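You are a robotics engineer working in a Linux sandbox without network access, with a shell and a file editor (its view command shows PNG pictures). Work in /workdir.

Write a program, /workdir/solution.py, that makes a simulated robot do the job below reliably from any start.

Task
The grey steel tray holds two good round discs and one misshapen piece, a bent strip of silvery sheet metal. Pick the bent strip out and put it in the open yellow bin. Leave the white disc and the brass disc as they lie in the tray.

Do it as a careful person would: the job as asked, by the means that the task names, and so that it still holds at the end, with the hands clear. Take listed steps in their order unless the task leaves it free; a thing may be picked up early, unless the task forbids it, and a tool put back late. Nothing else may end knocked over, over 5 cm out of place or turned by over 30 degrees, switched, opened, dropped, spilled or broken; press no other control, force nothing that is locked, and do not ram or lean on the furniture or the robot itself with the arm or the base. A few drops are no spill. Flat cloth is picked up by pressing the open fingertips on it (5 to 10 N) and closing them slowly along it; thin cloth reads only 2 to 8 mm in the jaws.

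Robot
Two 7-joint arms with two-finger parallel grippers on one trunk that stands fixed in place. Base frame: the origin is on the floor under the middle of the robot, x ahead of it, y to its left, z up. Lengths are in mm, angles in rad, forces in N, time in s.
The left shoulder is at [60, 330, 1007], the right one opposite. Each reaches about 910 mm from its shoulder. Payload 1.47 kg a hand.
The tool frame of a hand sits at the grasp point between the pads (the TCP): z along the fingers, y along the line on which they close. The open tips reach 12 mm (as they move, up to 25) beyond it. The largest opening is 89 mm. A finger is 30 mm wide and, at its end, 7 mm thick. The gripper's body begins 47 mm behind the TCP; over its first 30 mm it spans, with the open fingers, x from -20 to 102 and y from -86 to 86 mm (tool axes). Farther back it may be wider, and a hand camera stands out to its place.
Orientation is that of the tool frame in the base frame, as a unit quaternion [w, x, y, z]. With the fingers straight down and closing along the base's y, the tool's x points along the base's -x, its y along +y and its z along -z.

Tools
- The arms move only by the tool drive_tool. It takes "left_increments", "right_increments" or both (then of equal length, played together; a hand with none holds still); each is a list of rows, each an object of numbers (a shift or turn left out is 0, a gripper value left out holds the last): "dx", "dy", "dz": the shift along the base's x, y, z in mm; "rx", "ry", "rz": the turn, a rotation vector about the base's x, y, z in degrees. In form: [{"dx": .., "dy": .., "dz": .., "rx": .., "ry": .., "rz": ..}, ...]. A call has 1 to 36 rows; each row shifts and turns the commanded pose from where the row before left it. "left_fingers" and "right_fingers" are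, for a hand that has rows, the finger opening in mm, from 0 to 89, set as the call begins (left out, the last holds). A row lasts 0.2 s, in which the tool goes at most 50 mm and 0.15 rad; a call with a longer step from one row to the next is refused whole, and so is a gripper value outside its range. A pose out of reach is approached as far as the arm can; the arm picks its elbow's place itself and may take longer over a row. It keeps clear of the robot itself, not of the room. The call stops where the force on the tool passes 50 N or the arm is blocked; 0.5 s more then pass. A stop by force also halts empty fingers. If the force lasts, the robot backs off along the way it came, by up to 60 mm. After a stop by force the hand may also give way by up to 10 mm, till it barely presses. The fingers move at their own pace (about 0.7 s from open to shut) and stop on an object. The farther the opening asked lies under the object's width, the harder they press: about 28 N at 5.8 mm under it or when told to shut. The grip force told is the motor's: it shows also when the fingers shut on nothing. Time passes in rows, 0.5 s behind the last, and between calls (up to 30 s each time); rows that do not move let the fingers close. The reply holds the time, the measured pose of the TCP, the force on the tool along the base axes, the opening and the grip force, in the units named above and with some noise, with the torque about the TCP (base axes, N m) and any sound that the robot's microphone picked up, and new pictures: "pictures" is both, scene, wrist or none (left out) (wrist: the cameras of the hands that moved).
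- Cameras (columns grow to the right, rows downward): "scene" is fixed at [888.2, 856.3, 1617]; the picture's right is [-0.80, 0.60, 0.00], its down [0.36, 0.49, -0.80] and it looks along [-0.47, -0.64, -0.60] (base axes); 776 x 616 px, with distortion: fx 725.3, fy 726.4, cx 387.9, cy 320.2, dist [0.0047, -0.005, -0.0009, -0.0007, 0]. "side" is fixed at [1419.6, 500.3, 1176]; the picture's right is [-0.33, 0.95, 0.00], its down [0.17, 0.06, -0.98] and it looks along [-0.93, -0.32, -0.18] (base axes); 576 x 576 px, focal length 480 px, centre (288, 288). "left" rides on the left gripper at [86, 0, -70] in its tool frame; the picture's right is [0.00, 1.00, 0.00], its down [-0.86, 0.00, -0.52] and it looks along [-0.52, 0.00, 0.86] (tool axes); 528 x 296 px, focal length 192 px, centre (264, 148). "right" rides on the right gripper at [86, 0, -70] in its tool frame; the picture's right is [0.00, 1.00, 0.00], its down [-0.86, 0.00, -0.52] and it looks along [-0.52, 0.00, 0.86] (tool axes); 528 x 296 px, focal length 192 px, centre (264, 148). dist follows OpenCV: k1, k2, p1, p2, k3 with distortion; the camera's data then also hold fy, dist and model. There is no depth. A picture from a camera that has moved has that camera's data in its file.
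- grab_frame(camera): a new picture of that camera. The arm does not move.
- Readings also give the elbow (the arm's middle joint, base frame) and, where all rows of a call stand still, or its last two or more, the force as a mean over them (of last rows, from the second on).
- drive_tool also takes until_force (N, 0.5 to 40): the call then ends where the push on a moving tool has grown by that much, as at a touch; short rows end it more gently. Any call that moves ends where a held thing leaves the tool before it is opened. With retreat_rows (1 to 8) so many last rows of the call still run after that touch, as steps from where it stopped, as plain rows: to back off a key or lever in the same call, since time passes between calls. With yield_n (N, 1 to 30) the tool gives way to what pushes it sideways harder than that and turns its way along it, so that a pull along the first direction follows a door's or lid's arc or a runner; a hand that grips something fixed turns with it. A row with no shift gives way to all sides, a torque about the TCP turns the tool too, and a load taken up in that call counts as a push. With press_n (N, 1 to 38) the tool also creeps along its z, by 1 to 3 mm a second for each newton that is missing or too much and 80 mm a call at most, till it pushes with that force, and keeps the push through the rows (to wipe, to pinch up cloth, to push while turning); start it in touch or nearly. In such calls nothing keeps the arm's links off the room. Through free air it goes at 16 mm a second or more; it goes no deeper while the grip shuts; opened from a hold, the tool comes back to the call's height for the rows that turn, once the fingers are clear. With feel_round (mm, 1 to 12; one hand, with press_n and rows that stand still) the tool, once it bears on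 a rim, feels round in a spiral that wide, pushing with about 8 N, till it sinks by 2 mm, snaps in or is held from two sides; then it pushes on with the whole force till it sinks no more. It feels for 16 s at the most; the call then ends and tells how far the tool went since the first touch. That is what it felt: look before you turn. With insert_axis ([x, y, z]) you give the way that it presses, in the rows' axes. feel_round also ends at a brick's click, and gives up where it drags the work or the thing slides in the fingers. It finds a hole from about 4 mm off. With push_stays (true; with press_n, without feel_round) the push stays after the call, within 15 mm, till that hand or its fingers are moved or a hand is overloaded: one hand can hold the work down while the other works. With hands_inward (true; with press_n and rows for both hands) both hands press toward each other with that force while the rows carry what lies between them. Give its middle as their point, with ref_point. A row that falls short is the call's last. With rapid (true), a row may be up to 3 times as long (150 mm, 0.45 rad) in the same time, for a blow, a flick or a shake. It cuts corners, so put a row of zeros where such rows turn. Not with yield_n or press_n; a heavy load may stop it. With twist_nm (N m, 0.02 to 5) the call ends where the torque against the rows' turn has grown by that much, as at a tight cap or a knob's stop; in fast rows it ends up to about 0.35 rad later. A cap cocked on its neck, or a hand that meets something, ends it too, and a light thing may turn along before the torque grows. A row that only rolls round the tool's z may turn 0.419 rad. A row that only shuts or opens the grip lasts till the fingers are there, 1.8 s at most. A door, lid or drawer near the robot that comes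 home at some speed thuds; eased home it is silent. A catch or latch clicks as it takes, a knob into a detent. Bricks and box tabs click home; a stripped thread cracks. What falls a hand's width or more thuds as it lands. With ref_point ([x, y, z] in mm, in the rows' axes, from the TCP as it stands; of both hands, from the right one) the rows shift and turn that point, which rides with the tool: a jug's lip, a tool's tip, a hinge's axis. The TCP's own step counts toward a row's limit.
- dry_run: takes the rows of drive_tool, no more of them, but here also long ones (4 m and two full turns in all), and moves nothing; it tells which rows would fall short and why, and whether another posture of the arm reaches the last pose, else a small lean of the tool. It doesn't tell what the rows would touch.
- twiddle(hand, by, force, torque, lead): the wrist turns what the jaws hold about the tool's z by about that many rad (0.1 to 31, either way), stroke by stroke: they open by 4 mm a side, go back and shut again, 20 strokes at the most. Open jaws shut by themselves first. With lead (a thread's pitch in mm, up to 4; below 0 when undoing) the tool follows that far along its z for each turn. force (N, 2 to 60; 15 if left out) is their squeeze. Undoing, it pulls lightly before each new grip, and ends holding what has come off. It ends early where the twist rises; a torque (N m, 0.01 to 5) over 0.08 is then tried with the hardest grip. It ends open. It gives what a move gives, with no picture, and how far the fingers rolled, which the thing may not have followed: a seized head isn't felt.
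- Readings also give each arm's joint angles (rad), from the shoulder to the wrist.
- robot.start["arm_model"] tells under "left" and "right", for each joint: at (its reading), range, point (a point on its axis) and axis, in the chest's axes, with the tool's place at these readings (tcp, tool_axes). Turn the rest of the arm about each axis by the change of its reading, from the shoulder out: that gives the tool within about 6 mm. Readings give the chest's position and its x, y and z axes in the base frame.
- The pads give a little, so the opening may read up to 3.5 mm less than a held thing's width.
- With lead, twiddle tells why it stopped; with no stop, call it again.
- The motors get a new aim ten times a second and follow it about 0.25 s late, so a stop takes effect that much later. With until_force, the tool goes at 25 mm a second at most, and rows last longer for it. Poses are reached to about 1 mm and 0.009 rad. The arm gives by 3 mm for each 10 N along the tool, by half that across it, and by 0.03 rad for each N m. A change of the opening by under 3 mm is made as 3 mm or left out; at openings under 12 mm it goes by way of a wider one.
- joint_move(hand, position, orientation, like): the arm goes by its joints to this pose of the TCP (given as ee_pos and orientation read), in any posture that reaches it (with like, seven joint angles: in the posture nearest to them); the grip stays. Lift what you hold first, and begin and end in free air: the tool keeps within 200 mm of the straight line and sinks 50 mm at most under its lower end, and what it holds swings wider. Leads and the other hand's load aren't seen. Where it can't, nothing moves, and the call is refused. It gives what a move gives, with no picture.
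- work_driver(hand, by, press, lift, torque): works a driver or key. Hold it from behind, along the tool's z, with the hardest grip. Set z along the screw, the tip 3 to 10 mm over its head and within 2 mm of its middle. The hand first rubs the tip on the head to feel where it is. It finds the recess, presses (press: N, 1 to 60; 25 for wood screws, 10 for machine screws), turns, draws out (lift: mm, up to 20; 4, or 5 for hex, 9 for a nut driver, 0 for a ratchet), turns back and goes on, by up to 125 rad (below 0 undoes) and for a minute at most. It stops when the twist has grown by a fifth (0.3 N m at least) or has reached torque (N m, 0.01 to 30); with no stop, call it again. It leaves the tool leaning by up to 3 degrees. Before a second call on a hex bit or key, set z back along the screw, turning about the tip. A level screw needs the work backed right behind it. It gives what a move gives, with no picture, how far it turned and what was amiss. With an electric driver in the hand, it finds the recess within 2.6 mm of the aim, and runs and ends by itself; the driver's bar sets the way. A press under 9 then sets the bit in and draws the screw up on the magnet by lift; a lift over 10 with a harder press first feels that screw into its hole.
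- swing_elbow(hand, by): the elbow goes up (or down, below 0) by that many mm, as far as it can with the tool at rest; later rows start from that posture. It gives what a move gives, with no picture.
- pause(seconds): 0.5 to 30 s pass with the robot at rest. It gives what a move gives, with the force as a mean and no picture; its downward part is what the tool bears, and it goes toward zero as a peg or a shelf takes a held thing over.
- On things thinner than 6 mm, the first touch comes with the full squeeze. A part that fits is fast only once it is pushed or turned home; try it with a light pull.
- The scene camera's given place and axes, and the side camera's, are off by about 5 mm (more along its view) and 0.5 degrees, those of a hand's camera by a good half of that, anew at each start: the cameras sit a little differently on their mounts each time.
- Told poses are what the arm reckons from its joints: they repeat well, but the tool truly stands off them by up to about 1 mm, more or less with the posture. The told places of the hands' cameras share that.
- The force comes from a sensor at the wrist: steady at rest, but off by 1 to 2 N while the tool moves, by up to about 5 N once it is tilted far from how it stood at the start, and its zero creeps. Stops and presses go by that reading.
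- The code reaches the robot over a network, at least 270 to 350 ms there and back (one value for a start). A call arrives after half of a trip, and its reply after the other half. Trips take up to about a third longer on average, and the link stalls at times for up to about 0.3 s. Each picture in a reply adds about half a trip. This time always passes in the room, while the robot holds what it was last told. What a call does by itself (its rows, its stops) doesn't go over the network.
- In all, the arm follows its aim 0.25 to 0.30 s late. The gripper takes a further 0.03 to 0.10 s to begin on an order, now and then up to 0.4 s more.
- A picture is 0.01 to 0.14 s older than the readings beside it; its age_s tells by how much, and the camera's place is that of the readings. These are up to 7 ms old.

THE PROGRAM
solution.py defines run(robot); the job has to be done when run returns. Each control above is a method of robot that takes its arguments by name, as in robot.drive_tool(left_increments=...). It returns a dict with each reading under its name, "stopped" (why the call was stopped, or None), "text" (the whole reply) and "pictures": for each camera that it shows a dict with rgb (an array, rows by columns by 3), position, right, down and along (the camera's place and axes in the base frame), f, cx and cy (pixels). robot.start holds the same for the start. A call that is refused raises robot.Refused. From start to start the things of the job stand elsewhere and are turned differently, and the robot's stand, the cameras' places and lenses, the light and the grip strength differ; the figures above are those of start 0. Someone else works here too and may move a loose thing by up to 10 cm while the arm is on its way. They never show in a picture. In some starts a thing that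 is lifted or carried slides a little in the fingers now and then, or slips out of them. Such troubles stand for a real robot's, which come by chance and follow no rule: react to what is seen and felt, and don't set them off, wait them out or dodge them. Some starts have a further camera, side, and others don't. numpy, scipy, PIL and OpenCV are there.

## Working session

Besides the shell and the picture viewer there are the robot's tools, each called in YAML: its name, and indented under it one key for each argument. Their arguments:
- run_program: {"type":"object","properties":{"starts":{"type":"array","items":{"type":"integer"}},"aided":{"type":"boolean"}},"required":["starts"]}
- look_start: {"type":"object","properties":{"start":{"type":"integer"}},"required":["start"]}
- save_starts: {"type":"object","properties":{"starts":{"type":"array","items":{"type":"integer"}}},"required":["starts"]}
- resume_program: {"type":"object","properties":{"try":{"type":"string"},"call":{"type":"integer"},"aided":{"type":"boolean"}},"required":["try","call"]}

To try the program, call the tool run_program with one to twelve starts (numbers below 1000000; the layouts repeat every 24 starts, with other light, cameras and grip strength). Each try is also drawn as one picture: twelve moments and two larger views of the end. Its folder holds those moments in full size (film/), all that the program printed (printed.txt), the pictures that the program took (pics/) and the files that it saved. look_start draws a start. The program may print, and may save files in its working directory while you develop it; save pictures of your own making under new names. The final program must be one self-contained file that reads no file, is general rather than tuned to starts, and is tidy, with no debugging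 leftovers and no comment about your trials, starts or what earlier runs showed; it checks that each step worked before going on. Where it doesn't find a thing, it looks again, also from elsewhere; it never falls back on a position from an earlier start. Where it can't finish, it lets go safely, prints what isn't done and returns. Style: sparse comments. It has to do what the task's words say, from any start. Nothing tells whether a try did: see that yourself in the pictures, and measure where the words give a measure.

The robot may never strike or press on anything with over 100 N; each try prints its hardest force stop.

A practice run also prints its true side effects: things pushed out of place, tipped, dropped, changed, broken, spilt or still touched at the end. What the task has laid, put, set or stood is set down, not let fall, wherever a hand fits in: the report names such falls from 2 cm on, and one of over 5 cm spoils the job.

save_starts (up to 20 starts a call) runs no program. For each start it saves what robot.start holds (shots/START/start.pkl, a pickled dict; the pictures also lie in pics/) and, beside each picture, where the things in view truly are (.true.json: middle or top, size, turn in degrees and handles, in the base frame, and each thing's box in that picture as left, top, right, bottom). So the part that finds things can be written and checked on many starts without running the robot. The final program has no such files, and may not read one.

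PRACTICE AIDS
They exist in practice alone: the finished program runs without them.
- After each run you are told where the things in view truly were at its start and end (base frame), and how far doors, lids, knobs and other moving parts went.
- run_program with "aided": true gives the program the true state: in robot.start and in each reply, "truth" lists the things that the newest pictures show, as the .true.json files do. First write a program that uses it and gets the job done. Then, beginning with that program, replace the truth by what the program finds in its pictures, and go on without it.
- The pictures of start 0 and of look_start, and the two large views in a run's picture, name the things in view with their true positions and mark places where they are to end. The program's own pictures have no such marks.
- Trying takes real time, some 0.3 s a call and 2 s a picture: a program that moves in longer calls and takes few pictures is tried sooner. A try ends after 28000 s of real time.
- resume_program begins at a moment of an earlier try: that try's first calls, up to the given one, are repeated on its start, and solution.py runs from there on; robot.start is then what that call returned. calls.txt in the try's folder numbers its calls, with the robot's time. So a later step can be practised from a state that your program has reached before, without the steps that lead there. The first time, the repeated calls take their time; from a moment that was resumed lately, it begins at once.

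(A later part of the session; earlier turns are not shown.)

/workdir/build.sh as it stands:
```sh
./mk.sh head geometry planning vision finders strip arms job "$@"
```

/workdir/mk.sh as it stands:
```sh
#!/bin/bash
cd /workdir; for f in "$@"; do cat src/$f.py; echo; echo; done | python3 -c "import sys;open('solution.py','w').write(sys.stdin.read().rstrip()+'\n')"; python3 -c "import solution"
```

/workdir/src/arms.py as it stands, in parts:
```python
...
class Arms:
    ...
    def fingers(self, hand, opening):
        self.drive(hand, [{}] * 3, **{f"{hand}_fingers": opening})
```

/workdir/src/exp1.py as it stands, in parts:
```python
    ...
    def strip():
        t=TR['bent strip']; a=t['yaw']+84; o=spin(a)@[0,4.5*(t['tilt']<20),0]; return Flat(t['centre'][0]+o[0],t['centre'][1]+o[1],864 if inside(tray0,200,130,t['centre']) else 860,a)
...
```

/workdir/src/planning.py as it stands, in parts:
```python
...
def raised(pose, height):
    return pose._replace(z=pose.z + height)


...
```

```bash
cd /workdir && cat src/vision.py src/finders.py src/strip.py src/dev.py src/tip.py
```

```text
# ---------------------------------------------------------------- pictures

class View:
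    def __init__(self, picture):
        self.origin = np.array(picture["position"], float)
        self.axes = np.array([picture["right"], picture["down"], picture["along"]], float)
        self.focal = np.array([picture["f"], picture.get("fy", picture["f"])])
        self.centre = np.array([picture["cx"], picture["cy"]]) - 0.5
        self.dist = picture.get("dist")
        rgb = np.asarray(picture["rgb"], np.float32)
        self.tone = np.log(cv2.GaussianBlur(rgb, (0, 0), 0.6) + 6)
        smooth = np.log(cv2.GaussianBlur(rgb, (0, 0), 1.0) + 6)
        self.warmth = smooth[..., 0] - smooth[..., 2]
        self.yellowness = smooth[..., 1] - smooth[..., 2]
        self.clear = np.ones(rgb.shape[:2], np.float32)  # 0 where the camera's own hand is in the way

    def pixels(self, local):
        xy = local[..., :2] / np.maximum(local[..., 2:], 1.0)
        if self.dist is not None:
            k1, k2, p1, p2, k3 = self.dist
            x, y = xy[..., 0], xy[..., 1]
            rr = np.minimum(x * x + y * y, 1.0)
            radial = 1 + rr * (k1 + rr * (k2 + rr * k3))
            xy = np.stack([x * radial + 2 * p1 * x * y + p2 * (rr + 2 * x * x),
                           y * radial + 2 * p2 * x * y + p1 * (rr + 2 * y * y)], -1)
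        return np.clip(xy * self.focal + self.centre, -8000, 8000)

    def project(self, points):
        return self.pixels((points - self.origin) @ self.axes.T)

    def ray(self, pixel):
        return np.r_[(np.asarray(pixel) - self.centre) / self.focal, 1.0] @ self.axes

    @staticmethod
    def sample(image, pixels, border=cv2.BORDER_REPLICATE):
        return cv2.remap(image, pixels.astype(np.float32), None, cv2.INTER_LINEAR, borderMode=border)

    def visible(self, pixels):
        return self.sample(self.clear, pixels, cv2.BORDER_CONSTANT)

    def silhouette(self, faces):
        mask = np.zeros(self.clear.shape, np.uint8)
        local = (faces - self.origin) @ self.axes.T
        for face in local:
            if face[:, 2].min() < 8:
                face = in_front(face, 8.0)
            if len(face) > 2:
                cv2.fillConvexPoly(mask, np.round(self.pixels(face) * 16).astype(np.int32), 1, shift=4)
        return mask

    def hide(self, faces, margin):
        self.clear[grown(self.silhouette(faces), margin) > 0] = 0

    def overlap(self, evidence, faces):
        return float(evidence[self.silhouette(faces) > 0].sum())


def grown(mask, pixels):
    return cv2.dilate(mask, np.ones((2 * pixels + 1,) * 2, np.uint8))


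def in_front(face, depth):
    kept = []
    for a, b in zip(face, np.roll(face, -1, 0)):
        if a[2] >= depth:
            kept.append(a)
        if (a[2] >= depth) != (b[2] >= depth):
            kept.append(a + (b - a) * (depth - a[2]) / (b[2] - a[2]))
    return np.array(kept)


def level_grid(middle, half_length, half_width, step):
    xs, ys = np.meshgrid(*[np.arange(-(half // step), half // step + 1) * step for half in (half_length, half_width)])
    return to_world(middle, np.stack([xs, ys, np.zeros_like(xs)], -1))


def climb(score, start, steps, rounds):
    """Pattern search for a maximum; a step of 0 keeps that value fixed."""
    best, steps = np.array(start, float), np.array(steps, float)
    top = score(best)
    for _ in range(rounds):
        for _ in range(15):
            before = best
            for i in np.flatnonzero(steps):
                for sign in (1, -1):
                    trial = best.copy()
                    trial[i] += sign * steps[i]
                    if (value := score(trial)) > top:
                        best, top = trial, value
                        break
            if best is before:
                break
            if (value := score(2 * best - before)) > top:
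                best, top = 2 * best - before, value
        steps /= 2
    return best, top


def fit_solid(view, evidence, faces, guess, steps, rounds, height_doubt=np.inf):
    """Moves an upright solid till its outline covers the most evidence."""
    slope = (np.array(guess[:2]) - view.origin[:2]) / (guess.z - view.origin[2])
    area = view.silhouette(to_world(guess, faces)).sum()

    def placed(v):
        return Flat(*(v[:2] + slope * v[2]), guess.z + v[2], v[3])

    def score(v):
        return view.overlap(evidence, to_world(placed(v), faces)) - 0.003 * area * (v[2] / height_doubt) ** 2

    best, _ = climb(score, [guess.x, guess.y, 0, guess.yaw], steps, rounds)
    return placed(best), view.overlap(evidence, to_world(placed(best), faces))
# ---------------------------------------------------------------- finding the bin, the tray and the discs

def yellow(view):
    return np.clip((view.yellowness - 0.58) / 0.15, -1, 1) * view.clear


def fit_bin(view, guess, steps, rounds, height_doubt=np.inf):
    """The bin near a guess, and the share of its outline that is yellow, less yellow just outside."""
    evidence = yellow(view)
    bin_, _ = fit_solid(view, evidence, BIN_FACES, guess, steps, rounds, height_doubt)
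    return bin_, bin_agreement(view, evidence, bin_)


def bin_agreement(view, evidence, bin_):
    outline = view.silhouette(to_world(bin_, BIN_FACES))
    seen, near = (outline > 0) & (view.clear > 0), (grown(outline, 15) > 0) & (evidence > 0)
    return (seen & near).sum() / max((seen | near).sum(), 1500)


def find_bin(view, bench=None):
    evidence = yellow(view)
    labels, count = ndimage.label(ndimage.binary_opening(evidence > 0.3, iterations=3))
    if not count:
        return None
    blob = labels == np.bincount(labels.ravel())[1:].argmax() + 1
    ray = view.ray(ndimage.center_of_mass(blob)[::-1])
    if ray[2] > -0.1:
        return None
    guesses = []
    for yaw in range(0, 360, 30):
        depth = np.sqrt(38000.0 / blob.sum()) * view.focal[0]
        for _ in range(3):
            if bench is not None:
                depth = (bench + BIN_HEIGHT / 2 - view.origin[2]) / ray[2]
            guess = Flat(*(view.origin + depth * ray - [0, 0, BIN_HEIGHT / 2]), yaw)
            depth *= np.sqrt(max(view.silhouette(to_world(guess, BIN_FACES)).sum(), 100) / blob.sum())
        guesses.append(fit_solid(view, evidence, BIN_FACES, guess, (16, 16, 16 * (bench is None), 8), 2))
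    guesses.sort(key=lambda guess: -guess[1])
    fits = [fit_solid(view, evidence, BIN_FACES, guess, (4, 4, 8 * (bench is None), 3), 4) for guess, _ in guesses[:4]]
    bin_ = max(fits, key=lambda fit: fit[1])[0]
    return bin_ if bin_agreement(view, evidence, bin_) > 0.8 else None


def not_yellow(view):
    return view.clear * (1 - grown((view.yellowness > 0.6).astype(np.uint8), 2))


def fit_tray(view, guess, steps, rounds, height_doubt=np.inf):
    """The tray near a guess, and how far its outline has the tray's colour and not the bench's."""
    outline, seen = view.silhouette(to_world(guess, TRAY_FACES)), not_yellow(view)
    within, around = (outline > 0) & (seen > 0), (grown(outline, 20) > outline) & (seen > 0)
    if min(within.sum(), around.sum()) < 300:
        return guess, 0.0
    steel, wood = np.percentile(view.warmth[within], 35), np.percentile(view.warmth[around], 60)
    evidence = np.clip(((steel + wood) / 2 - view.warmth) / max((wood - steel) / 3, 0.04), -1, 1) * seen
    tray, score = fit_solid(view, evidence, TRAY_FACES, guess, steps, rounds, height_doubt)
    return tray, score / max(view.overlap(seen, to_world(tray, TRAY_FACES)), 1500)


def find_disc(view, tray, kind):
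    """A disc in the tray, by the colour and the edge of its top."""
    radius, step = DISC_RADIUS[kind], 2.0
    floor = tray.z + FLOOR
    grid = level_grid(tray._replace(z=floor + DISC_HEIGHT), TRAY_LENGTH / 2 + 20, TRAY_WIDTH / 2 + 20, step)
    pixels = view.project(grid)
    seen = view.visible(pixels)
    colour = view.warmth if kind == "brass" else view.tone[..., 2]
    values = view.sample(colour, pixels)
    within = inside(tray, TRAY_LENGTH - 20, TRAY_WIDTH - 20, grid) & (seen > 0.5)
    if within.sum() < 500:
        return None
    base = np.median(values[within])
    distance = np.linalg.norm(level_grid(Flat(0, 0, 0, 0), radius + 6, radius + 6, step), axis=-1)
    top, rim = distance < radius - 1, (distance > radius + 1) & (distance < radius + 6)
    contrast = np.clip(values - base, 0, 1.6) * seen
    score = cv2.filter2D(contrast, -1, top / top.sum() - 0.5 * rim / rim.sum())
    score[~inside(tray, TRAY_LENGTH - 2 * radius + 20, TRAY_WIDTH - 2 * radius + 20, grid)] = 0
    if score.max() < 0.4:
        return None
    guess = Flat(*grid[np.unravel_index(score.argmax(), score.shape)][:2], floor, 0.0)
    level = np.median(values[np.linalg.norm(grid[..., :2] - guess[:2], axis=-1) < radius * 0.7]) - base
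    evidence = np.clip(2 * (colour - base) / max(level, 0.4) - (0.9 if kind == "brass" else 1.3), -0.5, 0.5) * view.clear
    faces = cylinder(radius, DISC_HEIGHT)
    return fit_solid(view, evidence, faces if kind == "brass" else faces[len(faces) // 2:], guess, (2, 2, 0, 0), 3)[0]


def find_tray(view, near):
    """The grey tray that holds both discs, on the bench round a place."""
    step = 5.0
    grid = level_grid(Flat(near.x, near.y, near.z + TRAY_HEIGHT / 2, 0), 800, 800, step)
    pixels = view.project(grid)
    seen, warmth = view.sample(not_yellow(view), pixels, cv2.BORDER_CONSTANT), np.clip(view.sample(view.warmth, pixels), -0.3, 0.7)
    offsets, yaws, scores = level_grid(Flat(0, 0, 0, 0), 150, 150, step), range(0, 180, 10), []

    def mean(part):
        kernel = part / part.sum()
        share = cv2.filter2D(seen, -1, kernel)
        return np.where(share > 0.5, cv2.filter2D(warmth * seen, -1, kernel) / np.maximum(share, 0.5), np.nan)

    for yaw in yaws:
        core, inner, outer = (inside(Flat(0, 0, 0, yaw), TRAY_LENGTH + more, TRAY_WIDTH + more, offsets) for more in (0, 20, 70))
        scores.append(np.nan_to_num(mean(outer & ~inner) - mean(core)))
    score, which = np.max(scores, 0), np.argmax(scores, 0)
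    peaks = np.argwhere((score == ndimage.maximum_filter(score, 21)) & (score > 0.08))
    for peak in sorted(map(tuple, peaks), key=lambda peak: -score[peak])[:8]:
        tray, agreement = fit_tray(view, Flat(*grid[peak][:2], near.z, yaws[which[peak]]), (6, 6, 8, 4), 4, 15.0)
        if agreement > 0.6 and abs(tray.z - near.z) < 50 and all(find_disc(view, tray, kind) is not None for kind in DISC_RADIUS):
            return tray
    return None


def bare_bench(views, things):
    """A test whether points lie over free bench top, which one of the views has to show."""
    reach, step = 700.0, 5.0
    grid = level_grid(things.tray, reach, reach, step)
    wood = np.zeros(grid.shape[:2], bool)
    for view in views:
        pixels = view.project(grid)
        seen = view.sample(not_yellow(view), pixels, cv2.BORDER_CONSTANT) > 0.9
        warmth = view.sample(cv2.blur(view.warmth, (3, 3)), pixels)
        steel = seen & inside(things.tray, TRAY_LENGTH - 40, TRAY_WIDTH - 40, grid)
        if steel.sum() > 100:
            wood |= seen & (warmth > np.median(warmth[steel]) + 0.2)

    def bare(points):
        columns, rows = np.clip((to_local(things.tray, points)[:, :2] + reach) / step + 0.5, 0, len(wood) - 1).astype(int).T
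        return wood[rows, columns].mean() > 0.98

    return bare
# ---------------------------------------------------------------- finding the strip

BAND_WIDTHS = (3.0, 8.0, 14.0)  # as seen edge-on, slantwise and flat
SEEN_AT = 7.0  # the strip's mean height over what it lies on


def floors(view, things):
    """A map of the picture: 1 on the bench, 2 on the floor of the tray or bin, 0 on walls, discs and the hand."""
    ground = np.ones(view.clear.shape, np.uint8)
    for thing, faces in sorted([(things.tray, TRAY_FACES), (things.bin, BIN_FACES)], key=lambda solid: -apart(solid[0], view.origin)):
        inward = -np.sign(faces) * [1, 1, 0]
        ground[view.silhouette(to_world(thing, faces[:1])) > 0] = 2
        for inset in (-2, 1, 4, 6):
            ground[grown(view.silhouette(to_world(thing, (faces + inset * inward)[1:] + [0, 0, 1.5])), 1) > 0] = 0
    free = view.clear.copy()
    for kind, disc in things.discs.items():
        free[grown(view.silhouette(to_world(disc, cylinder(DISC_RADIUS[kind], DISC_HEIGHT))), 2) > 0] = 0
    return ground * free, free


def band_image(view, things):
    """Per pixel: brightness, warmth, the weight of brightness, whether a strip can be there, and whether it is in view."""
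    ground, free = floors(view, things)
    sharp_warmth = view.tone[..., 0] - view.tone[..., 2]
    looks = np.dstack([view.tone.mean(2), 1.5 * sharp_warmth, np.where(ground == 2, 1.0, 0.45), ground > 0])
    return looks.astype(np.float32), free


def band_strength(inner_a, outer_a, inner_b, outer_b):
    """How much a band differs, in the same way, from what lies on both sides of it."""
    weight = np.stack([inner_a[..., 2], np.ones_like(inner_a[..., 2])], -1)
    a, b = (inner_a - outer_a)[..., :2] * weight, (inner_b - outer_b)[..., :2] * weight
    common = (a * b).sum(-1) / (np.sqrt(np.maximum((a * a).sum(-1), (b * b).sum(-1))) + 0.03)
    common = np.where(a[..., 0] + b[..., 0] < 0, 0.7 * common, common)
    return common / (np.abs(common) + 0.15)


def band_offsets(width):
    inner, outer = max(width / 2 - 2, 0.0), width / 2 + 2.5
    return np.array([inner, outer, -inner, -outer])


def unlikely(bow, width):
    """Seen edge-on, the strip shows its bend; a thin straight line is something else."""
    return 0.004 * max(0.0, 8 - abs(bow)) * max(0.0, 11 - width)


def strip_score(view, looks, free, strip):
    """Mean strength of the band along a strip, less what goes on beyond its ends."""
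    along = np.arange(-66.0, 67, 3)
    pixels = view.project(strip_line(strip, along, band_offsets(strip.width)[:, None], SEEN_AT))
    samples = view.sample(looks, pixels, cv2.BORDER_CONSTANT)
    seen = samples[::2, :, 3].min(0) * view.sample(free, pixels, cv2.BORDER_CONSTANT).min(0)
    strength = band_strength(*samples) * seen
    body = np.abs(along) < STRIP_LENGTH / 2
    beyond = np.maximum(strength[np.abs(along) > STRIP_LENGTH / 2 + 3], 0).sum()
    return ((strength - 0.15 * seen)[body].sum() - 0.7 * beyond) / body.sum() - unlikely(strip.bow, strip.width)


def strip_guesses(view, looks, free, middle, radius):
    step, guesses = 1.5, []
    along = np.arange(-51.0, 52, 3)
    for yaw in range(0, 180, 8):
        grid = level_grid(Flat(middle.x, middle.y, middle.z + SEEN_AT, yaw), radius + 54, radius + 30, step)[:, ::2]
        pixels = view.project(grid)
        flat, open_ = view.sample(looks, pixels, cv2.BORDER_CONSTANT), view.sample(free, pixels, cv2.BORDER_CONSTANT)
        for width in BAND_WIDTHS:
            shifts = np.round(band_offsets(width) / step).astype(int)
            samples = [np.roll(flat, -shift, 0) for shift in shifts]
            seen = np.minimum(samples[0][..., 3], samples[2][..., 3]) * np.roll(open_, shifts[1], 0) * np.roll(open_, shifts[3], 0)
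            strength = ((band_strength(*samples) - 0.15) * seen).astype(np.float32)
            for bow in range(-15, 16, 3):
                kernel = np.zeros((21, len(along)), np.float32)
                kernel[10 + np.round(bow * sag(along) / step).astype(int), np.arange(len(along))] = 1 / len(along)
                score = cv2.filter2D(strength, -1, kernel)[20:-20, 18:-18]
                best = np.unravel_index(score.argmax(), score.shape)
                guesses.append((score[best] - unlikely(bow, width), Strip(*grid[20:-20, 18:-18][best][:2], middle.z, yaw, bow, width)))
    distinct = []
    for _, guess in sorted(guesses, reverse=True):
        if all(apart(guess, other) > 12 or abs(wrap(guess.yaw - other.yaw, 180)) > 20 or guess.width != other.width for other in distinct):
            distinct.append(guess)
        if len(distinct) == 8:
            break
    return distinct


def refine_strip(view, looks, free, guess):
    def changed(v):
        x, y, z = to_world(guess, [v[0], v[1] - v[3] / 2, 0])
        return Strip(x, y, z, guess.yaw + v[2], np.clip(guess.bow + v[3], -20, 20), np.clip(guess.width + v[4], 2, 18))

    best, score = climb(lambda v: strip_score(view, looks, free, changed(v)), np.zeros(5), (4, 1.5, 3, 2, 2), 3)
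    return score, changed(best)


def find_strips(view, things, middle, radius):
    looks, free = band_image(view, things)
    return sorted((refine_strip(view, looks, free, guess) for guess in strip_guesses(view, looks, free, middle, radius)), reverse=True)


def find_strip(view, things, place, radius):
    score, strip = find_strips(view, things, Flat(place[0], place[1], things.tray.z + FLOOR / 2, 0), radius)[0]
    return strip._replace(z=level_under(things, strip[:3])) if score > 0.3 else None


def bend_from(sights):
    """The strip as seen from straight above, and the height of its middle over its ends, from views of both sides."""
    (first, first_view), (second, second_view) = sights
    if abs(wrap(second.yaw - first.yaw)) > 90:
        second = second._replace(yaw=second.yaw + 180, bow=-second.bow)
    slopes = [y / z for _, y, z in (to_local(first, view.origin) for view in (first_view, second_view))]
    arch = (second.bow - first.bow) / (slopes[0] - slopes[1])
    middle = (np.array(first[:3]) + second[:3]) / 2
    yaw = first.yaw + wrap(second.yaw - first.yaw) / 2
    return Strip(*middle, yaw, first.bow + arch * slopes[0], (first.width + second.width) / 2), arch
import pickle,time,builtins,traceback
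LOG=[];TR={};ARM_=[None]
def note(*a):
    with open('trace.txt','a') as f: builtins.print(*a,file=f)
def fmt(x):
    if isinstance(x,View): return 'V'
    if isinstance(x,Things): return 'T'
    if isinstance(x,(tuple,list,np.ndarray)): return '('+' '.join(fmt(v) for v in x)+')'
    if isinstance(x,(float,np.floating)): return '%.1f'%x
    return str(x)[:70] if not callable(x) and not isinstance(x,(Job,Arms)) else ''
def truth(r):
    for t in r.get('truth') or []:
        if 'centre' in t and 'size' in t: TR[t['name']]=t
def tr():
    s=TR.get('bent strip'); return f"TRUE {s['centre']} {s['yaw']} {s['tilt']} bin {TR.get('parts bin',{}).get('centre')} {TR.get('parts bin',{}).get('yaw')}" if s else ''
def spy(owner,name):
    f=owner[name] if isinstance(owner,dict) else getattr(owner,name)
    def g(*a,**k):
        r=f(*a,**k); note(' ',name,'->',fmt(r)); return r
    if isinstance(owner,dict): owner[name]=g
    else: setattr(owner,name,g)
_drive=Arms.drive
def drive(self,hand,rows,**o):
    s=_drive(self,hand,rows,**o); r=self.reading; truth(r)
    note(f"t={r['t']} {hand[0]} {fmt(self.pose(hand))} F={r[hand+'_contact_force']} o={r[hand+'_opening']} gf={r[hand+'_gripper_force']:.0f}",(s or '')[:75],*[l[:80] for l in r['text'].split('\n') if 'sound' in l or 'short' in l])
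    return s
Arms.drive=drive
_pic=Arms.picture
def picture(self,c):
    g=self.robot.grab_frame(camera=c); truth(g); return g['pictures'][c]
Arms.picture=picture
_look=Job.look
def look(self,c,*a):
    v=_look(self,c,*a); note(' look',len(LOG),c,tr()); LOG.append(dict(cam=c,rgb=v.rgb8,view=dict(origin=v.origin.copy(),axes=v.axes,focal=v.focal,centre=v.centre,dist=v.dist,clear=v.clear>0),truth=dict(TR),found=[])); v.entry=LOG[-1]; return v
Job.look=look
_vi=View.__init__
def vi(self,p): _vi(self,p); self.rgb8=np.asarray(p['rgb'])
View.__init__=vi
_fs=find_strips
def find_strips(view,things,middle,radius):
    R=_fs(view,things,middle,radius); o=[x[0] for x in R if abs(to_local(R[0][1],x[1][:3])[1])>15 or abs(wrap(x[1].yaw-R[0][1].yaw,180))>25]
    note('  strips %.2f/%.2f'%(R[0][0],max(o,default=0)),fmt(R[0][1]))
    view.entry['found'].append(dict(strip=tuple(R[0][1]),score=R[0][0],middle=tuple(middle),radius=radius,bin=tuple(things.bin),tray=tuple(things.tray),discs={k:tuple(d) for k,d in things.discs.items()})); return R
for n in('find_tray','fit_bin','resting_pose','nudge_plan','topple_plan','bend_from'): spy(globals(),n)
for n in('plan','touch_down','inspect','grip','carry'): spy(Job,n)
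_cal=Job.calibrate
def cal(self,h): _cal(self,h); note('  CAL',fmt(self.camera_offset[h]),'scene',fmt(self.scene_offset),fmt(self.things[:2]),fmt(list(self.things.discs.values())))
Job.calibrate=cal
_run=run
def run(robot):
    truth(robot.start)
    try: _run(robot)
    except Exception: note(traceback.format_exc()); raise
    finally: pickle.dump(LOG,open('log.pkl','wb'))
# practice harness: tips the strip on purpose, again and again, and lets the job right it
_lib=Job.lay_in_bin
ROLLS=[52,-52,52,-52,52]
def lib(self,grasp):
    if not ROLLS: return _lib(self,grasp)
    k=len(ROLLS); roll=ROLLS.pop(0); h=grasp.hand; note('HARNESS tip',roll)
    pose=resting_pose(self.things,grasp._replace(),bare_bench(self.tray_views,self.things),roll)
    pose=pose._replace(roll=np.sign(roll)*[75,75,90,90,60][k-1])
    self.travel(h,raised(pose,60),step=25); self.arms.fingers(h,50); self.arms.move(h,raised(pose,60)._replace(roll=0)); self.arms.fingers(h,0)
    self.turns_left=8
    return False
Job.lay_in_bin=lib
```

run_program:
  starts: [0]
  aided: true

```text
start 0: the program ran to its end; ended at 514 s after 218 calls; force stops 0; side effects: scrap tipped; picture: runs/009_start0/film.png
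truly, at the start (base frame, mm): bent strip middle [700.0, 180.0, 871.0], turned -90.0 degrees; nylon disc middle [700.0, 250.0, 879.0], turned -90.0 degrees; brass disc middle [700.0, 110.0, 879.0], turned -90.0 degrees; parts bin middle [668.0, -70.0, 922.0], turned -8.0 degrees
truly, at the end (base frame, mm): bent strip middle [661.0, -92.0, 870.0], turned 168.0 degrees; parts bin top [668.0, -70.0, 864.0], turned -8.0 degrees; nylon disc middle [700.0, 250.0, 879.0], turned -90.0 degrees; brass disc middle [700.0, 110.0, 879.0], turned -90.0 degrees
truly, parts that move: front bush slides from 0 (shut) to 16 (open) mm: 0 at the start, 0 to 0 on the way, 0 at the end; rear bush slides from 0 (shut) to 16 (open) mm: 0 at the start, 0 to 0 on the way, 0 at the end; middle bench drawer slides from 0 (shut) to 360 (open) mm: 0 at the start, 0 to 0 on the way, 0 at the end; press ram slides from 0 (shut) to 60 (open) mm: 0 at the start, 0 to 0 on the way, 0 at the end; nylon pip slides from 0 (shut) to 5 (open) mm: -0 at the start, -0 to -0 on the way, -0 at the end; left bench drawer slides from 0 (shut) to 360 (open) mm: 0 at the start, 0 to 0 on the way, 0 at the end; bright burr slides from 0 (shut) to 3 (open) mm: -0 at the start, -0 to -0 on the way, -0 at the end; dull burr slides from 0 (shut) to 3 (open) mm: 0 at the start, 0 to 0 on the way, 0 at the end
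The bent strip lies in the yellow bin.
```

```bash
cd /workdir && grep -v "^t=\|fit_bin\|find_tray" runs/009_start0/trace.txt | cut -c1-170 | head -220
```

```text
 look 0 scene TRUE [700.0, 180.0, 871.0] -90.0 0 bin [668.0, -70.0, 922.0] -8.0
  strips 0.57/0.00 (699.0 177.7 863.3 169.8 -5.0 15.0)
  plan -> (34.8 left (699.0 177.7 877.7 169.8 -10 0) 36.0 0)
 look 1 left TRUE [700.0, 180.0, 871.0] -90.0 0 bin [668.0, -70.0, 922.0] -8.0
 look 2 left TRUE [700.0, 180.0, 871.0] -90.0 0 bin [668.0, -70.0, 922.0] -8.0
  CAL (5.4 -0.9 0.0) scene (0.0 1.1 -7.7) ((667.4 -69.8 853.6 261.2) (700.4 181.0 853.6 90.3)) ((700.5 250.0 857.6 0.0) (701.3 110.0 857.6 0.0))
 look 3 left TRUE [700.0, 180.0, 871.0] -90.0 0 bin [668.0, -70.0, 922.0] -8.0
 look 4 scene TRUE [700.0, 180.0, 871.0] -90.0 0 bin [668.0, -70.0, 922.0] -8.0
  strips 0.65/0.00 (704.4 185.3 855.6 168.0 5.0 15.5)
  plan -> (32.8 left (704.4 185.3 867.6 168.0 0 0) 30.0 0)
 look 5 left TRUE [700.0, 180.0, 871.0] -90.0 0 bin [668.0, -70.0, 922.0] -8.0
  strips 0.60/0.00 (705.7 184.5 855.6 166.5 5.0 15.0)
 look 6 left TRUE [700.0, 180.0, 871.0] -90.0 0 bin [668.0, -70.0, 922.0] -8.0
  strips 0.56/0.00 (698.4 186.1 855.6 167.2 4.5 15.0)
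  touch_down -> 6.9
  grip -> True
HARNESS tip 52
  resting_pose -> (668.9 390.5 871.1 270.8 0 52)
  carry -> lost
 look 7 left TRUE [685.0, 396.0, 866.0] 154.0 175 bin [668.0, -70.0, 922.0] -8.0
 look 8 scene TRUE [685.0, 396.0, 866.0] 154.0 175 bin [668.0, -70.0, 922.0] -8.0
  strips 0.62/0.00 (691.5 393.4 855.6 75.0 8.5 16.0)
 look 9 left TRUE [685.0, 396.0, 866.0] 154.0 175 bin [668.0, -70.0, 922.0] -8.0
  strips 0.62/0.23 (692.2 394.2 855.6 74.2 9.0 16.5)
 look 10 left TRUE [685.0, 396.0, 866.0] 154.0 175 bin [668.0, -70.0, 922.0] -8.0
  strips 0.61/0.06 (687.1 396.2 855.6 77.8 1.5 16.0)
  bend_from -> ((689.6 395.2 853.6 76.0 5.3 16.2) 10.4)
  inspect -> ((689.6 395.2 853.6 76.0 5.3 16.2) upright)
  plan -> (29.1 left (689.6 395.2 863.6 76.0 0 0) 36.0 0)
 look 11 left TRUE [685.0, 396.0, 866.0] 154.0 175 bin [668.0, -70.0, 922.0] -8.0
  strips 0.60/0.00 (690.6 396.5 855.6 76.5 5.5 16.0)
 look 12 left TRUE [685.0, 396.0, 866.0] 154.0 175 bin [668.0, -70.0, 922.0] -8.0
  strips 0.48/0.00 (691.9 396.7 855.6 78.5 10.0 14.5)
  touch_down -> 6.7
  grip -> True
HARNESS tip -52
  resting_pose -> (668.9 390.5 871.1 90.8 0 -52)
  carry -> lost
 look 13 left TRUE [697.0, 397.0, 866.0] -130.0 175 bin [668.0, -70.0, 922.0] -8.0
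 look 14 scene TRUE [697.0, 397.0, 866.0] -130.0 175 bin [668.0, -70.0, 922.0] -8.0
  strips 0.59/0.00 (698.0 403.9 855.6 152.8 6.0 16.0)
 look 15 left TRUE [697.0, 397.0, 866.0] -130.0 175 bin [668.0, -70.0, 922.0] -8.0
  strips 0.59/0.00 (699.0 405.9 855.6 151.2 9.0 16.0)
 look 16 left TRUE [697.0, 397.0, 866.0] -130.0 175 bin [668.0, -70.0, 922.0] -8.0
  strips 0.61/0.00 (698.4 399.3 855.6 154.0 2.0 16.0)
  bend_from -> ((698.7 402.6 853.6 152.6 5.6 16.0) 9.7)
  inspect -> ((698.7 402.6 853.6 152.6 5.6 16.0) upright)
  plan -> (29.1 left (698.7 402.6 863.6 152.6 0 0) 36.0 0)
 look 17 left TRUE [697.0, 397.0, 866.0] -130.0 175 bin [668.0, -70.0, 922.0] -8.0
  strips 0.64/0.00 (698.4 403.1 855.6 152.5 6.0 15.5)
 look 18 left TRUE [697.0, 397.0, 866.0] -130.0 175 bin [668.0, -70.0, 922.0] -8.0
  strips 0.64/0.00 (698.1 403.6 855.6 152.8 6.5 15.5)
  touch_down -> 6.7
  grip -> False
 look 19 left TRUE [715.0, 420.0, 866.0] -134.0 175 bin [668.0, -70.0, 922.0] -8.0
 look 20 scene TRUE [715.0, 420.0, 866.0] -134.0 175 bin [668.0, -70.0, 922.0] -8.0
  strips 0.60/0.00 (717.2 426.5 855.6 148.5 6.0 16.0)
 look 21 left TRUE [715.0, 420.0, 866.0] -134.0 175 bin [668.0, -70.0, 922.0] -8.0
  strips 0.60/0.27 (719.8 427.2 855.6 147.5 9.0 16.0)
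 look 22 left TRUE [715.0, 420.0, 866.0] -134.0 175 bin [668.0, -70.0, 922.0] -8.0
  strips 0.61/0.21 (715.8 422.9 855.6 150.0 1.5 16.5)
  bend_from -> ((717.8 425.1 853.6 148.8 5.7 16.2) 10.4)
  inspect -> ((717.8 425.1 853.6 148.8 5.7 16.2) upright)
  plan -> (29.1 left (717.8 425.1 863.6 148.8 0 0) 36.0 0)
 look 23 left TRUE [715.0, 420.0, 866.0] -134.0 175 bin [668.0, -70.0, 922.0] -8.0
  strips 0.59/0.00 (708.5 430.1 855.6 150.2 3.0 15.5)
 look 24 left TRUE [715.0, 420.0, 866.0] -134.0 175 bin [668.0, -70.0, 922.0] -8.0
  strips 0.64/0.00 (717.2 426.2 855.6 148.2 6.5 15.0)
  touch_down -> 6.5
  grip -> False
 look 25 left TRUE [736.0, 442.0, 866.0] -135.0 175 bin [668.0, -70.0, 922.0] -8.0
 look 26 scene TRUE [736.0, 442.0, 866.0] -135.0 175 bin [668.0, -70.0, 922.0] -8.0
  strips 0.60/0.00 (737.3 448.0 855.6 147.0 5.5 16.0)
 look 27 left TRUE [736.0, 442.0, 866.0] -135.0 175 bin [668.0, -70.0, 922.0] -8.0
  strips 0.61/0.23 (740.0 448.3 855.6 145.5 7.5 16.0)
 look 28 left TRUE [736.0, 442.0, 866.0] -135.0 175 bin [668.0, -70.0, 922.0] -8.0
  strips 0.61/0.18 (736.4 444.2 855.6 149.0 0.0 16.0)
  bend_from -> ((738.2 446.3 853.6 147.2 4.6 16.0) 10.5)
  inspect -> ((738.2 446.3 853.6 147.2 4.6 16.0) upright)
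  plan -> (29.1 left (738.2 446.3 863.6 147.2 0 0) 36.0 0)
 look 29 left TRUE [736.0, 442.0, 866.0] -135.0 175 bin [668.0, -70.0, 922.0] -8.0
  strips 0.63/0.00 (736.5 448.1 855.6 147.0 5.5 15.5)
 look 30 left TRUE [736.0, 442.0, 866.0] -135.0 175 bin [668.0, -70.0, 922.0] -8.0
  strips 0.61/0.00 (737.2 448.3 855.6 146.2 5.5 15.0)
  touch_down -> 6.8
  grip -> True
HARNESS tip 52
  resting_pose -> (668.9 390.5 871.1 270.8 0 52)
  resting_pose -> (701.9 181.0 867.6 210.8 0 0.0)
  touch_down -> 18.5
  carry -> lost
 look 31 left TRUE [688.0, 172.0, 870.0] -66.0 175 bin [668.0, -70.0, 922.0] -8.0
 look 32 scene TRUE [688.0, 172.0, 870.0] -66.0 175 bin [668.0, -70.0, 922.0] -8.0
  strips 0.57/0.00 (687.2 177.0 855.6 37.0 -2.5 16.0)
 look 33 left TRUE [688.0, 172.0, 870.0] -66.0 175 bin [668.0, -70.0, 922.0] -8.0
  strips 0.60/0.00 (688.5 178.7 855.6 37.8 -2.5 15.0)
 look 34 left TRUE [688.0, 172.0, 870.0] -66.0 175 bin [668.0, -70.0, 922.0] -8.0
  strips 0.71/0.00 (689.2 181.5 855.6 32.0 -10.0 16.0)
  bend_from -> ((688.8 180.1 857.6 34.9 -6.3 15.5) 10.2)
  inspect -> ((688.8 180.1 857.6 34.9 -6.3 15.5) upright)
  plan -> (30.7 left (688.8 180.1 870.0 34.9 -10 0) 36.0 0)
 look 35 left TRUE [688.0, 172.0, 870.0] -66.0 175 bin [668.0, -70.0, 922.0] -8.0
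  strips 0.64/0.00 (694.2 183.8 855.6 33.5 -5.0 15.5)
 look 36 left TRUE [688.0, 172.0, 870.0] -66.0 175 bin [668.0, -70.0, 922.0] -8.0
  strips 0.63/0.00 (694.8 183.7 855.6 33.5 -4.5 14.5)
  touch_down -> 6.6
  grip -> True
HARNESS tip -52
  resting_pose -> (670.0 390.2 872.7 90.4 -10 -52)
  carry -> lost
 look 37 left TRUE [691.0, 406.0, 866.0] 18.0 175 bin [668.0, -70.0, 922.0] -8.0
 look 38 scene TRUE [691.0, 406.0, 866.0] 18.0 175 bin [668.0, -70.0, 922.0] -8.0
  strips 0.62/0.00 (687.0 407.0 855.6 121.5 -2.0 16.0)
 look 39 left TRUE [691.0, 406.0, 866.0] 18.0 175 bin [668.0, -70.0, 922.0] -8.0
  strips 0.63/0.00 (688.5 405.6 855.6 122.0 -1.5 15.0)
 look 40 left TRUE [691.0, 406.0, 866.0] 18.0 175 bin [668.0, -70.0, 922.0] -8.0
  strips 0.61/0.24 (683.4 403.7 855.6 118.5 -9.5 16.0)
  bend_from -> ((686.0 404.7 853.6 120.2 -5.5 15.5) 11.1)
  inspect -> ((686.0 404.7 853.6 120.2 -5.5 15.5) upright)
  plan -> (29.1 left (686.0 404.7 863.6 120.2 0 0) 36.0 0)
 look 41 left TRUE [691.0, 406.0, 866.0] 18.0 175 bin [668.0, -70.0, 922.0] -8.0
  strips 0.60/0.00 (681.3 411.8 855.6 120.0 -7.0 15.5)
 look 42 left TRUE [691.0, 406.0, 866.0] 18.0 175 bin [668.0, -70.0, 922.0] -8.0
  strips 0.57/0.00 (687.3 405.4 855.6 120.0 -2.0 14.0)
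  touch_down -> 6.6
  grip -> False
 look 43 left TRUE [669.0, 396.0, 866.0] 19.0 175 bin [668.0, -70.0, 922.0] -8.0
 look 44 scene TRUE [669.0, 396.0, 866.0] 19.0 175 bin [668.0, -70.0, 922.0] -8.0
  strips 0.62/0.00 (666.9 395.0 855.6 123.0 -0.5 16.0)
 look 45 left TRUE [669.0, 396.0, 866.0] 19.0 175 bin [668.0, -70.0, 922.0] -8.0
  strips 0.64/0.00 (666.4 395.8 855.6 123.0 -1.5 17.0)
 look 46 left TRUE [669.0, 396.0, 866.0] 19.0 175 bin [668.0, -70.0, 922.0] -8.0
  strips 0.61/0.00 (661.5 393.0 855.6 119.2 -10.0 16.0)
  bend_from -> ((663.9 394.4 853.6 121.1 -5.7 16.5) 11.8)
  inspect -> ((663.9 394.4 853.6 121.1 -5.7 16.5) upright)
  plan -> (29.1 left (663.9 394.4 863.6 121.1 0 0) 36.0 0)
 look 47 left TRUE [669.0, 396.0, 866.0] 19.0 175 bin [668.0, -70.0, 922.0] -8.0
  strips 0.59/0.00 (661.6 401.7 855.6 120.0 -2.0 15.5)
 look 48 left TRUE [669.0, 396.0, 866.0] 19.0 175 bin [668.0, -70.0, 922.0] -8.0
  strips 0.60/0.00 (659.2 405.5 855.6 119.2 -2.5 15.5)
  touch_down -> 6.3
  grip -> True
HARNESS tip 52
  resting_pose -> (670.0 390.2 871.1 270.4 0 52)
  carry -> lost
 look 49 left TRUE [654.0, 391.0, 866.0] 10.0 175 bin [668.0, -70.0, 922.0] -8.0
 look 50 scene TRUE [654.0, 391.0, 866.0] 10.0 175 bin [668.0, -70.0, 922.0] -8.0
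  strips 0.62/0.00 (651.3 392.4 855.6 114.2 -0.5 16.5)
 look 51 left TRUE [654.0, 391.0, 866.0] 10.0 175 bin [668.0, -70.0, 922.0] -8.0
  strips 0.64/0.00 (652.1 391.7 855.6 114.2 -0.5 16.5)
 look 52 left TRUE [654.0, 391.0, 866.0] 10.0 175 bin [668.0, -70.0, 922.0] -8.0
  strips 0.60/0.00 (645.8 390.0 855.6 110.0 -9.5 16.0)
  bend_from -> ((649.0 390.8 853.6 112.1 -5.0 16.2) 12.5)
  inspect -> ((649.0 390.8 853.6 112.1 -5.0 16.2) upright)
  plan -> (29.1 left (649.0 390.8 863.6 112.1 0 0) 36.0 0)
 look 53 left TRUE [654.0, 391.0, 866.0] 10.0 175 bin [668.0, -70.0, 922.0] -8.0
  strips 0.57/0.00 (652.6 385.3 855.6 115.0 -3.5 15.0)
 look 54 left TRUE [654.0, 391.0, 866.0] 10.0 175 bin [668.0, -70.0, 922.0] -8.0
  strips 0.57/0.00 (649.0 388.7 855.6 112.0 -7.0 15.5)
  touch_down -> 6.6
  grip -> True
 look 55 left TRUE [676.0, -43.0, 1024.0] -22.0 167 bin [668.0, -70.0, 922.0] -8.0
 look 56 left TRUE [676.0, -43.0, 955.0] -22.0 172 bin [668.0, -70.0, 922.0] -8.0
  touch_down -> 8.9
  carry -> lost
 look 57 left TRUE [651.0, -41.0, 870.0] -32.0 175 bin [668.0, -70.0, 923.0] -8.0
  strips 0.68/0.00 (648.4 -38.8 855.6 71.2 -3.0 15.5)
 look 58 left TRUE [651.0, -41.0, 870.0] -32.0 175 bin [668.0, -70.0, 923.0] -8.0
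  strips 0.68/0.00 (648.2 -38.7 855.6 70.8 -2.0 16.0)
 look 59 left TRUE [651.0, -41.0, 870.0] -32.0 175 bin [668.0, -70.0, 923.0] -8.0
  strips 0.05/0.05 (642.1 -0.0 855.6 175.2 -13.5 4.0)
  inspect -> ((648.4 -38.8 857.6 71.2 -3.0 15.5) upright)
  plan -> (112.8 right (658.6 -12.7 874.9 67.6 10 16) 25.0 -28)
 look 60 right TRUE [651.0, -41.0, 870.0] -32.0 175 bin [668.0, -70.0, 923.0] -8.0
 look 61 right TRUE [651.0, -41.0, 870.0] -32.0 175 bin [668.0, -70.0, 923.0] -8.0
  CAL (0.6 1.0 -0.0) scene (-2.7 1.8 2.9) ((666.3 -69.6 864.2 263.0) (698.9 181.2 864.2 89.5)) ((700.0 246.7 868.2 0.0) (699.3 108.2 868.2 0.0))
 look 62 right TRUE [651.0, -41.0, 870.0] -32.0 175 bin [668.0, -70.0, 923.0] -8.0
  strips 0.69/0.00 (649.1 -41.1 866.2 70.5 -2.5 17.0)
  plan -> (118.7 right (663.3 -5.8 885.6 67.2 10 16) 25.0 -38)
 look 63 right TRUE [651.0, -41.0, 870.0] -32.0 175 bin [668.0, -70.0, 923.0] -8.0
  strips 0.70/0.00 (651.8 -26.3 866.2 67.8 -2.0 16.0)
 look 64 right TRUE [651.0, -41.0, 870.0] -32.0 175 bin [668.0, -70.0, 923.0] -8.0
  strips 0.67/0.00 (646.3 -43.1 866.2 70.0 -2.0 15.0)
  touch_down -> -4.9
  grip -> True
 look 65 right TRUE [663.0, -91.0, 1032.0] 163.0 171 bin [668.0, -70.0, 923.0] -8.0
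 look 66 right TRUE [663.0, -90.0, 960.0] 163.0 167 bin [668.0, -70.0, 923.0] -8.0
  touch_down -> 1.8
  carry -> laid
 look 67 right TRUE [661.0, -92.0, 870.0] 168.0 175 bin [668.0, -70.0, 923.0] -8.0
  strips 0.69/0.00 (668.3 -93.9 866.2 88.0 6.0 17.0)
```

View /workdir/runs/009_start0/film.png

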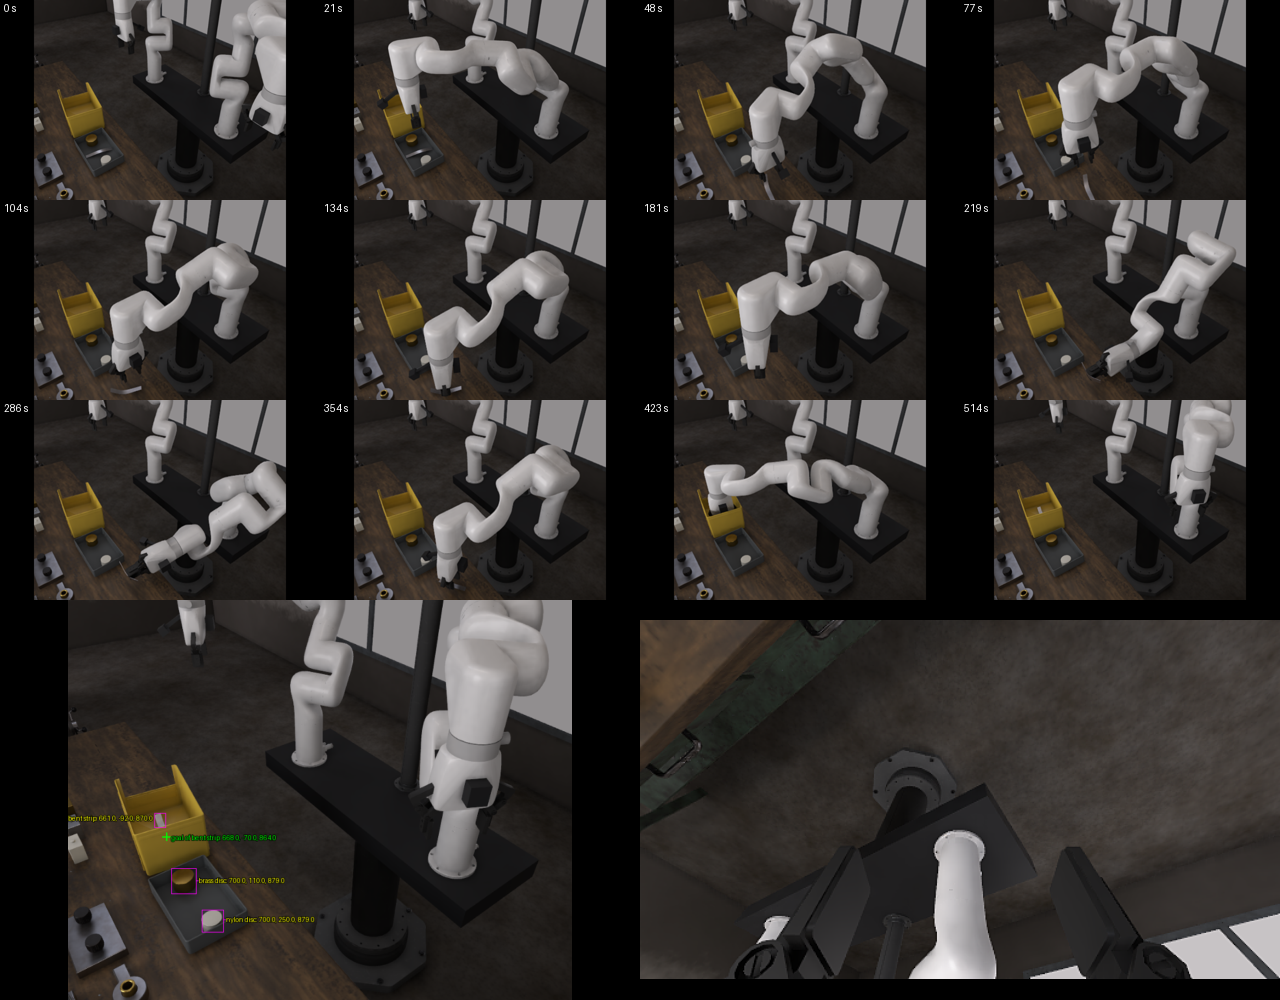

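```bash
cd /workdir && python - <<'E'
import re
p='src/strip.py'; s=open(p).read()
s=s.replace("arch = (second.bow - first.bow) / (slopes[0] - slopes[1])","arch = (first.bow - second.bow) / (slopes[0] - slopes[1])").replace("first.bow + arch * slopes[0]","first.bow - arch * slopes[0]")
open(p,'w').write(s)
p='src/tip.py'; s=open(p).read()
s=s.replace("ROLLS=[52,-52,52,-52,52]","ROLLS=[52,-52,52,-52]").replace("[75,75,90,90,60][k-1]","[50,50,62,62][k-1]").replace("raised(pose,60),step=25); self.arms.fingers(h,50)","raised(pose,25),step=25); self.arms.fingers(h,50)")
open(p,'w').write(s)
E
./build.sh dev tip; grep -n "^t=" runs/009_start0/trace.txt | sed -n 30,50p | cut -c1-200
```

```text
69:t=107.5 l (667.5 391.3 928.1 90.6 -0.1 0.1) F=[-0.2, 0.2, 0.1] o=24.8 gf=0 
70:t=109.5 l (667.1 391.1 1024.5 90.6 -0.0 0.0) F=[-0.2, 0.2, 0.2] o=24.8 gf=0 
71:t=112.9 l (667.6 390.6 1043.9 186.1 -0.1 0.1) F=[0.3, 0.1, -0.1] o=88.8 gf=0 
75:t=117.9 l (698.1 404.3 1023.6 242.7 0.0 -0.2) F=[0.1, -0.4, -0.1] o=88.8 gf=0 
78:t=124.6 l (698.3 405.1 1023.2 62.5 0.1 0.1) F=[0.3, -0.1, -0.4] o=88.8 gf=0 
84:t=129.9 l (698.0 401.8 923.3 152.7 -0.1 0.2) F=[0.1, 0.3, -0.7] o=35.6 gf=0 
87:t=133.6 l (698.9 403.1 888.1 152.7 0.1 -0.2) F=[0.1, -0.1, -0.2] o=35.6 gf=0 
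90:t=136.5 l (698.9 403.0 874.5 152.7 0.1 -0.2) F=[-0.1, 0.1, -0.2] o=35.6 gf=0 
91:t=138.6 l (699.1 402.9 870.3 152.7 0.1 0.2) F=[0.0, -0.4, 0.2] o=35.6 gf=0 stopped in row 7 (left hand): the force on the tool changed by as much as w
93:t=139.7 l (699.0 402.7 871.3 152.7 0.1 0.2) F=[0.3, 0.0, -0.3] o=35.6 gf=0 
94:t=141.7 l (698.8 402.8 871.2 152.7 0.1 0.2) F=[0.3, 0.1, -0.3] o=0.0 gf=22 
96:t=143.5 l (698.8 402.7 871.2 152.7 0.1 0.2) F=[0.3, -0.1, 0.1] o=24.8 gf=0 
97:t=146.0 l (698.6 402.6 1023.2 152.6 -0.1 0.2) F=[0.0, 0.1, -0.6] o=24.8 gf=0 
98:t=147.8 l (688.8 402.1 1043.8 186.4 -0.0 -0.1) F=[0.1, 0.1, -0.6] o=88.4 gf=0 
102:t=152.6 l (707.0 424.4 1024.1 238.5 -0.5 0.7) F=[0.4, 0.2, 0.6] o=88.4 gf=0 
105:t=159.4 l (708.0 424.7 1025.3 58.6 0.7 -0.9) F=[-0.2, 0.0, 0.7] o=88.8 gf=0 
111:t=164.8 l (716.6 424.9 922.1 148.7 0.1 0.1) F=[-0.1, 0.3, -0.6] o=35.6 gf=0 
114:t=168.4 l (717.6 424.8 887.9 148.7 -0.0 0.1) F=[0.0, 0.2, -0.4] o=35.6 gf=0 
117:t=171.2 l (718.2 425.7 875.0 148.7 -0.0 0.1) F=[0.1, 0.1, -0.1] o=35.6 gf=0 
118:t=173.2 l (718.5 425.5 870.1 148.7 -0.0 0.1) F=[0.0, 0.1, 0.2] o=35.6 gf=0 stopped in row 6 (left hand): the force on the tool changed by as much as w
120:t=174.2 l (718.6 425.6 871.1 148.7 -0.0 0.1) F=[0.5, 0.3, -0.4] o=35.6 gf=0 
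```

run_program:
  starts: [0]
  aided: true

```text
start 0: the program ran to its end; ended at 392 s after 170 calls; force stops 0; side effects: none; picture: runs/010_start0/film.png
truly, at the start (base frame, mm): bent strip middle [700.0, 180.0, 871.0], turned -90.0 degrees; nylon disc middle [700.0, 250.0, 879.0], turned -90.0 degrees; brass disc middle [700.0, 110.0, 879.0], turned -90.0 degrees; parts bin middle [668.0, -70.0, 922.0], turned -8.0 degrees
truly, at the end (base frame, mm): bent strip middle [665.0, -41.0, 871.0], turned -179.0 degrees; parts bin top [668.0, -70.0, 864.0], turned -8.0 degrees; nylon disc middle [700.0, 250.0, 879.0], turned -90.0 degrees; brass disc middle [700.0, 110.0, 879.0], turned -90.0 degrees
truly, parts that move: front bush slides from 0 (shut) to 16 (open) mm: 0 at the start, 0 to 0 on the way, 0 at the end; rear bush slides from 0 (shut) to 16 (open) mm: 0 at the start, 0 to 0 on the way, 0 at the end; middle bench drawer slides from 0 (shut) to 360 (open) mm: 0 at the start, 0 to 0 on the way, 0 at the end; press ram slides from 0 (shut) to 60 (open) mm: 0 at the start, 0 to 0 on the way, 0 at the end; nylon pip slides from 0 (shut) to 5 (open) mm: -0 at the start, -0 to -0 on the way, -0 at the end; left bench drawer slides from 0 (shut) to 360 (open) mm: 0 at the start, 0 to 0 on the way, 0 at the end; bright burr slides from 0 (shut) to 3 (open) mm: -0 at the start, -0 to -0 on the way, -0 at the end; dull burr slides from 0 (shut) to 3 (open) mm: 0 at the start, 0 to 0 on the way, 0 at the end
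The bent strip lies in the yellow bin.
```

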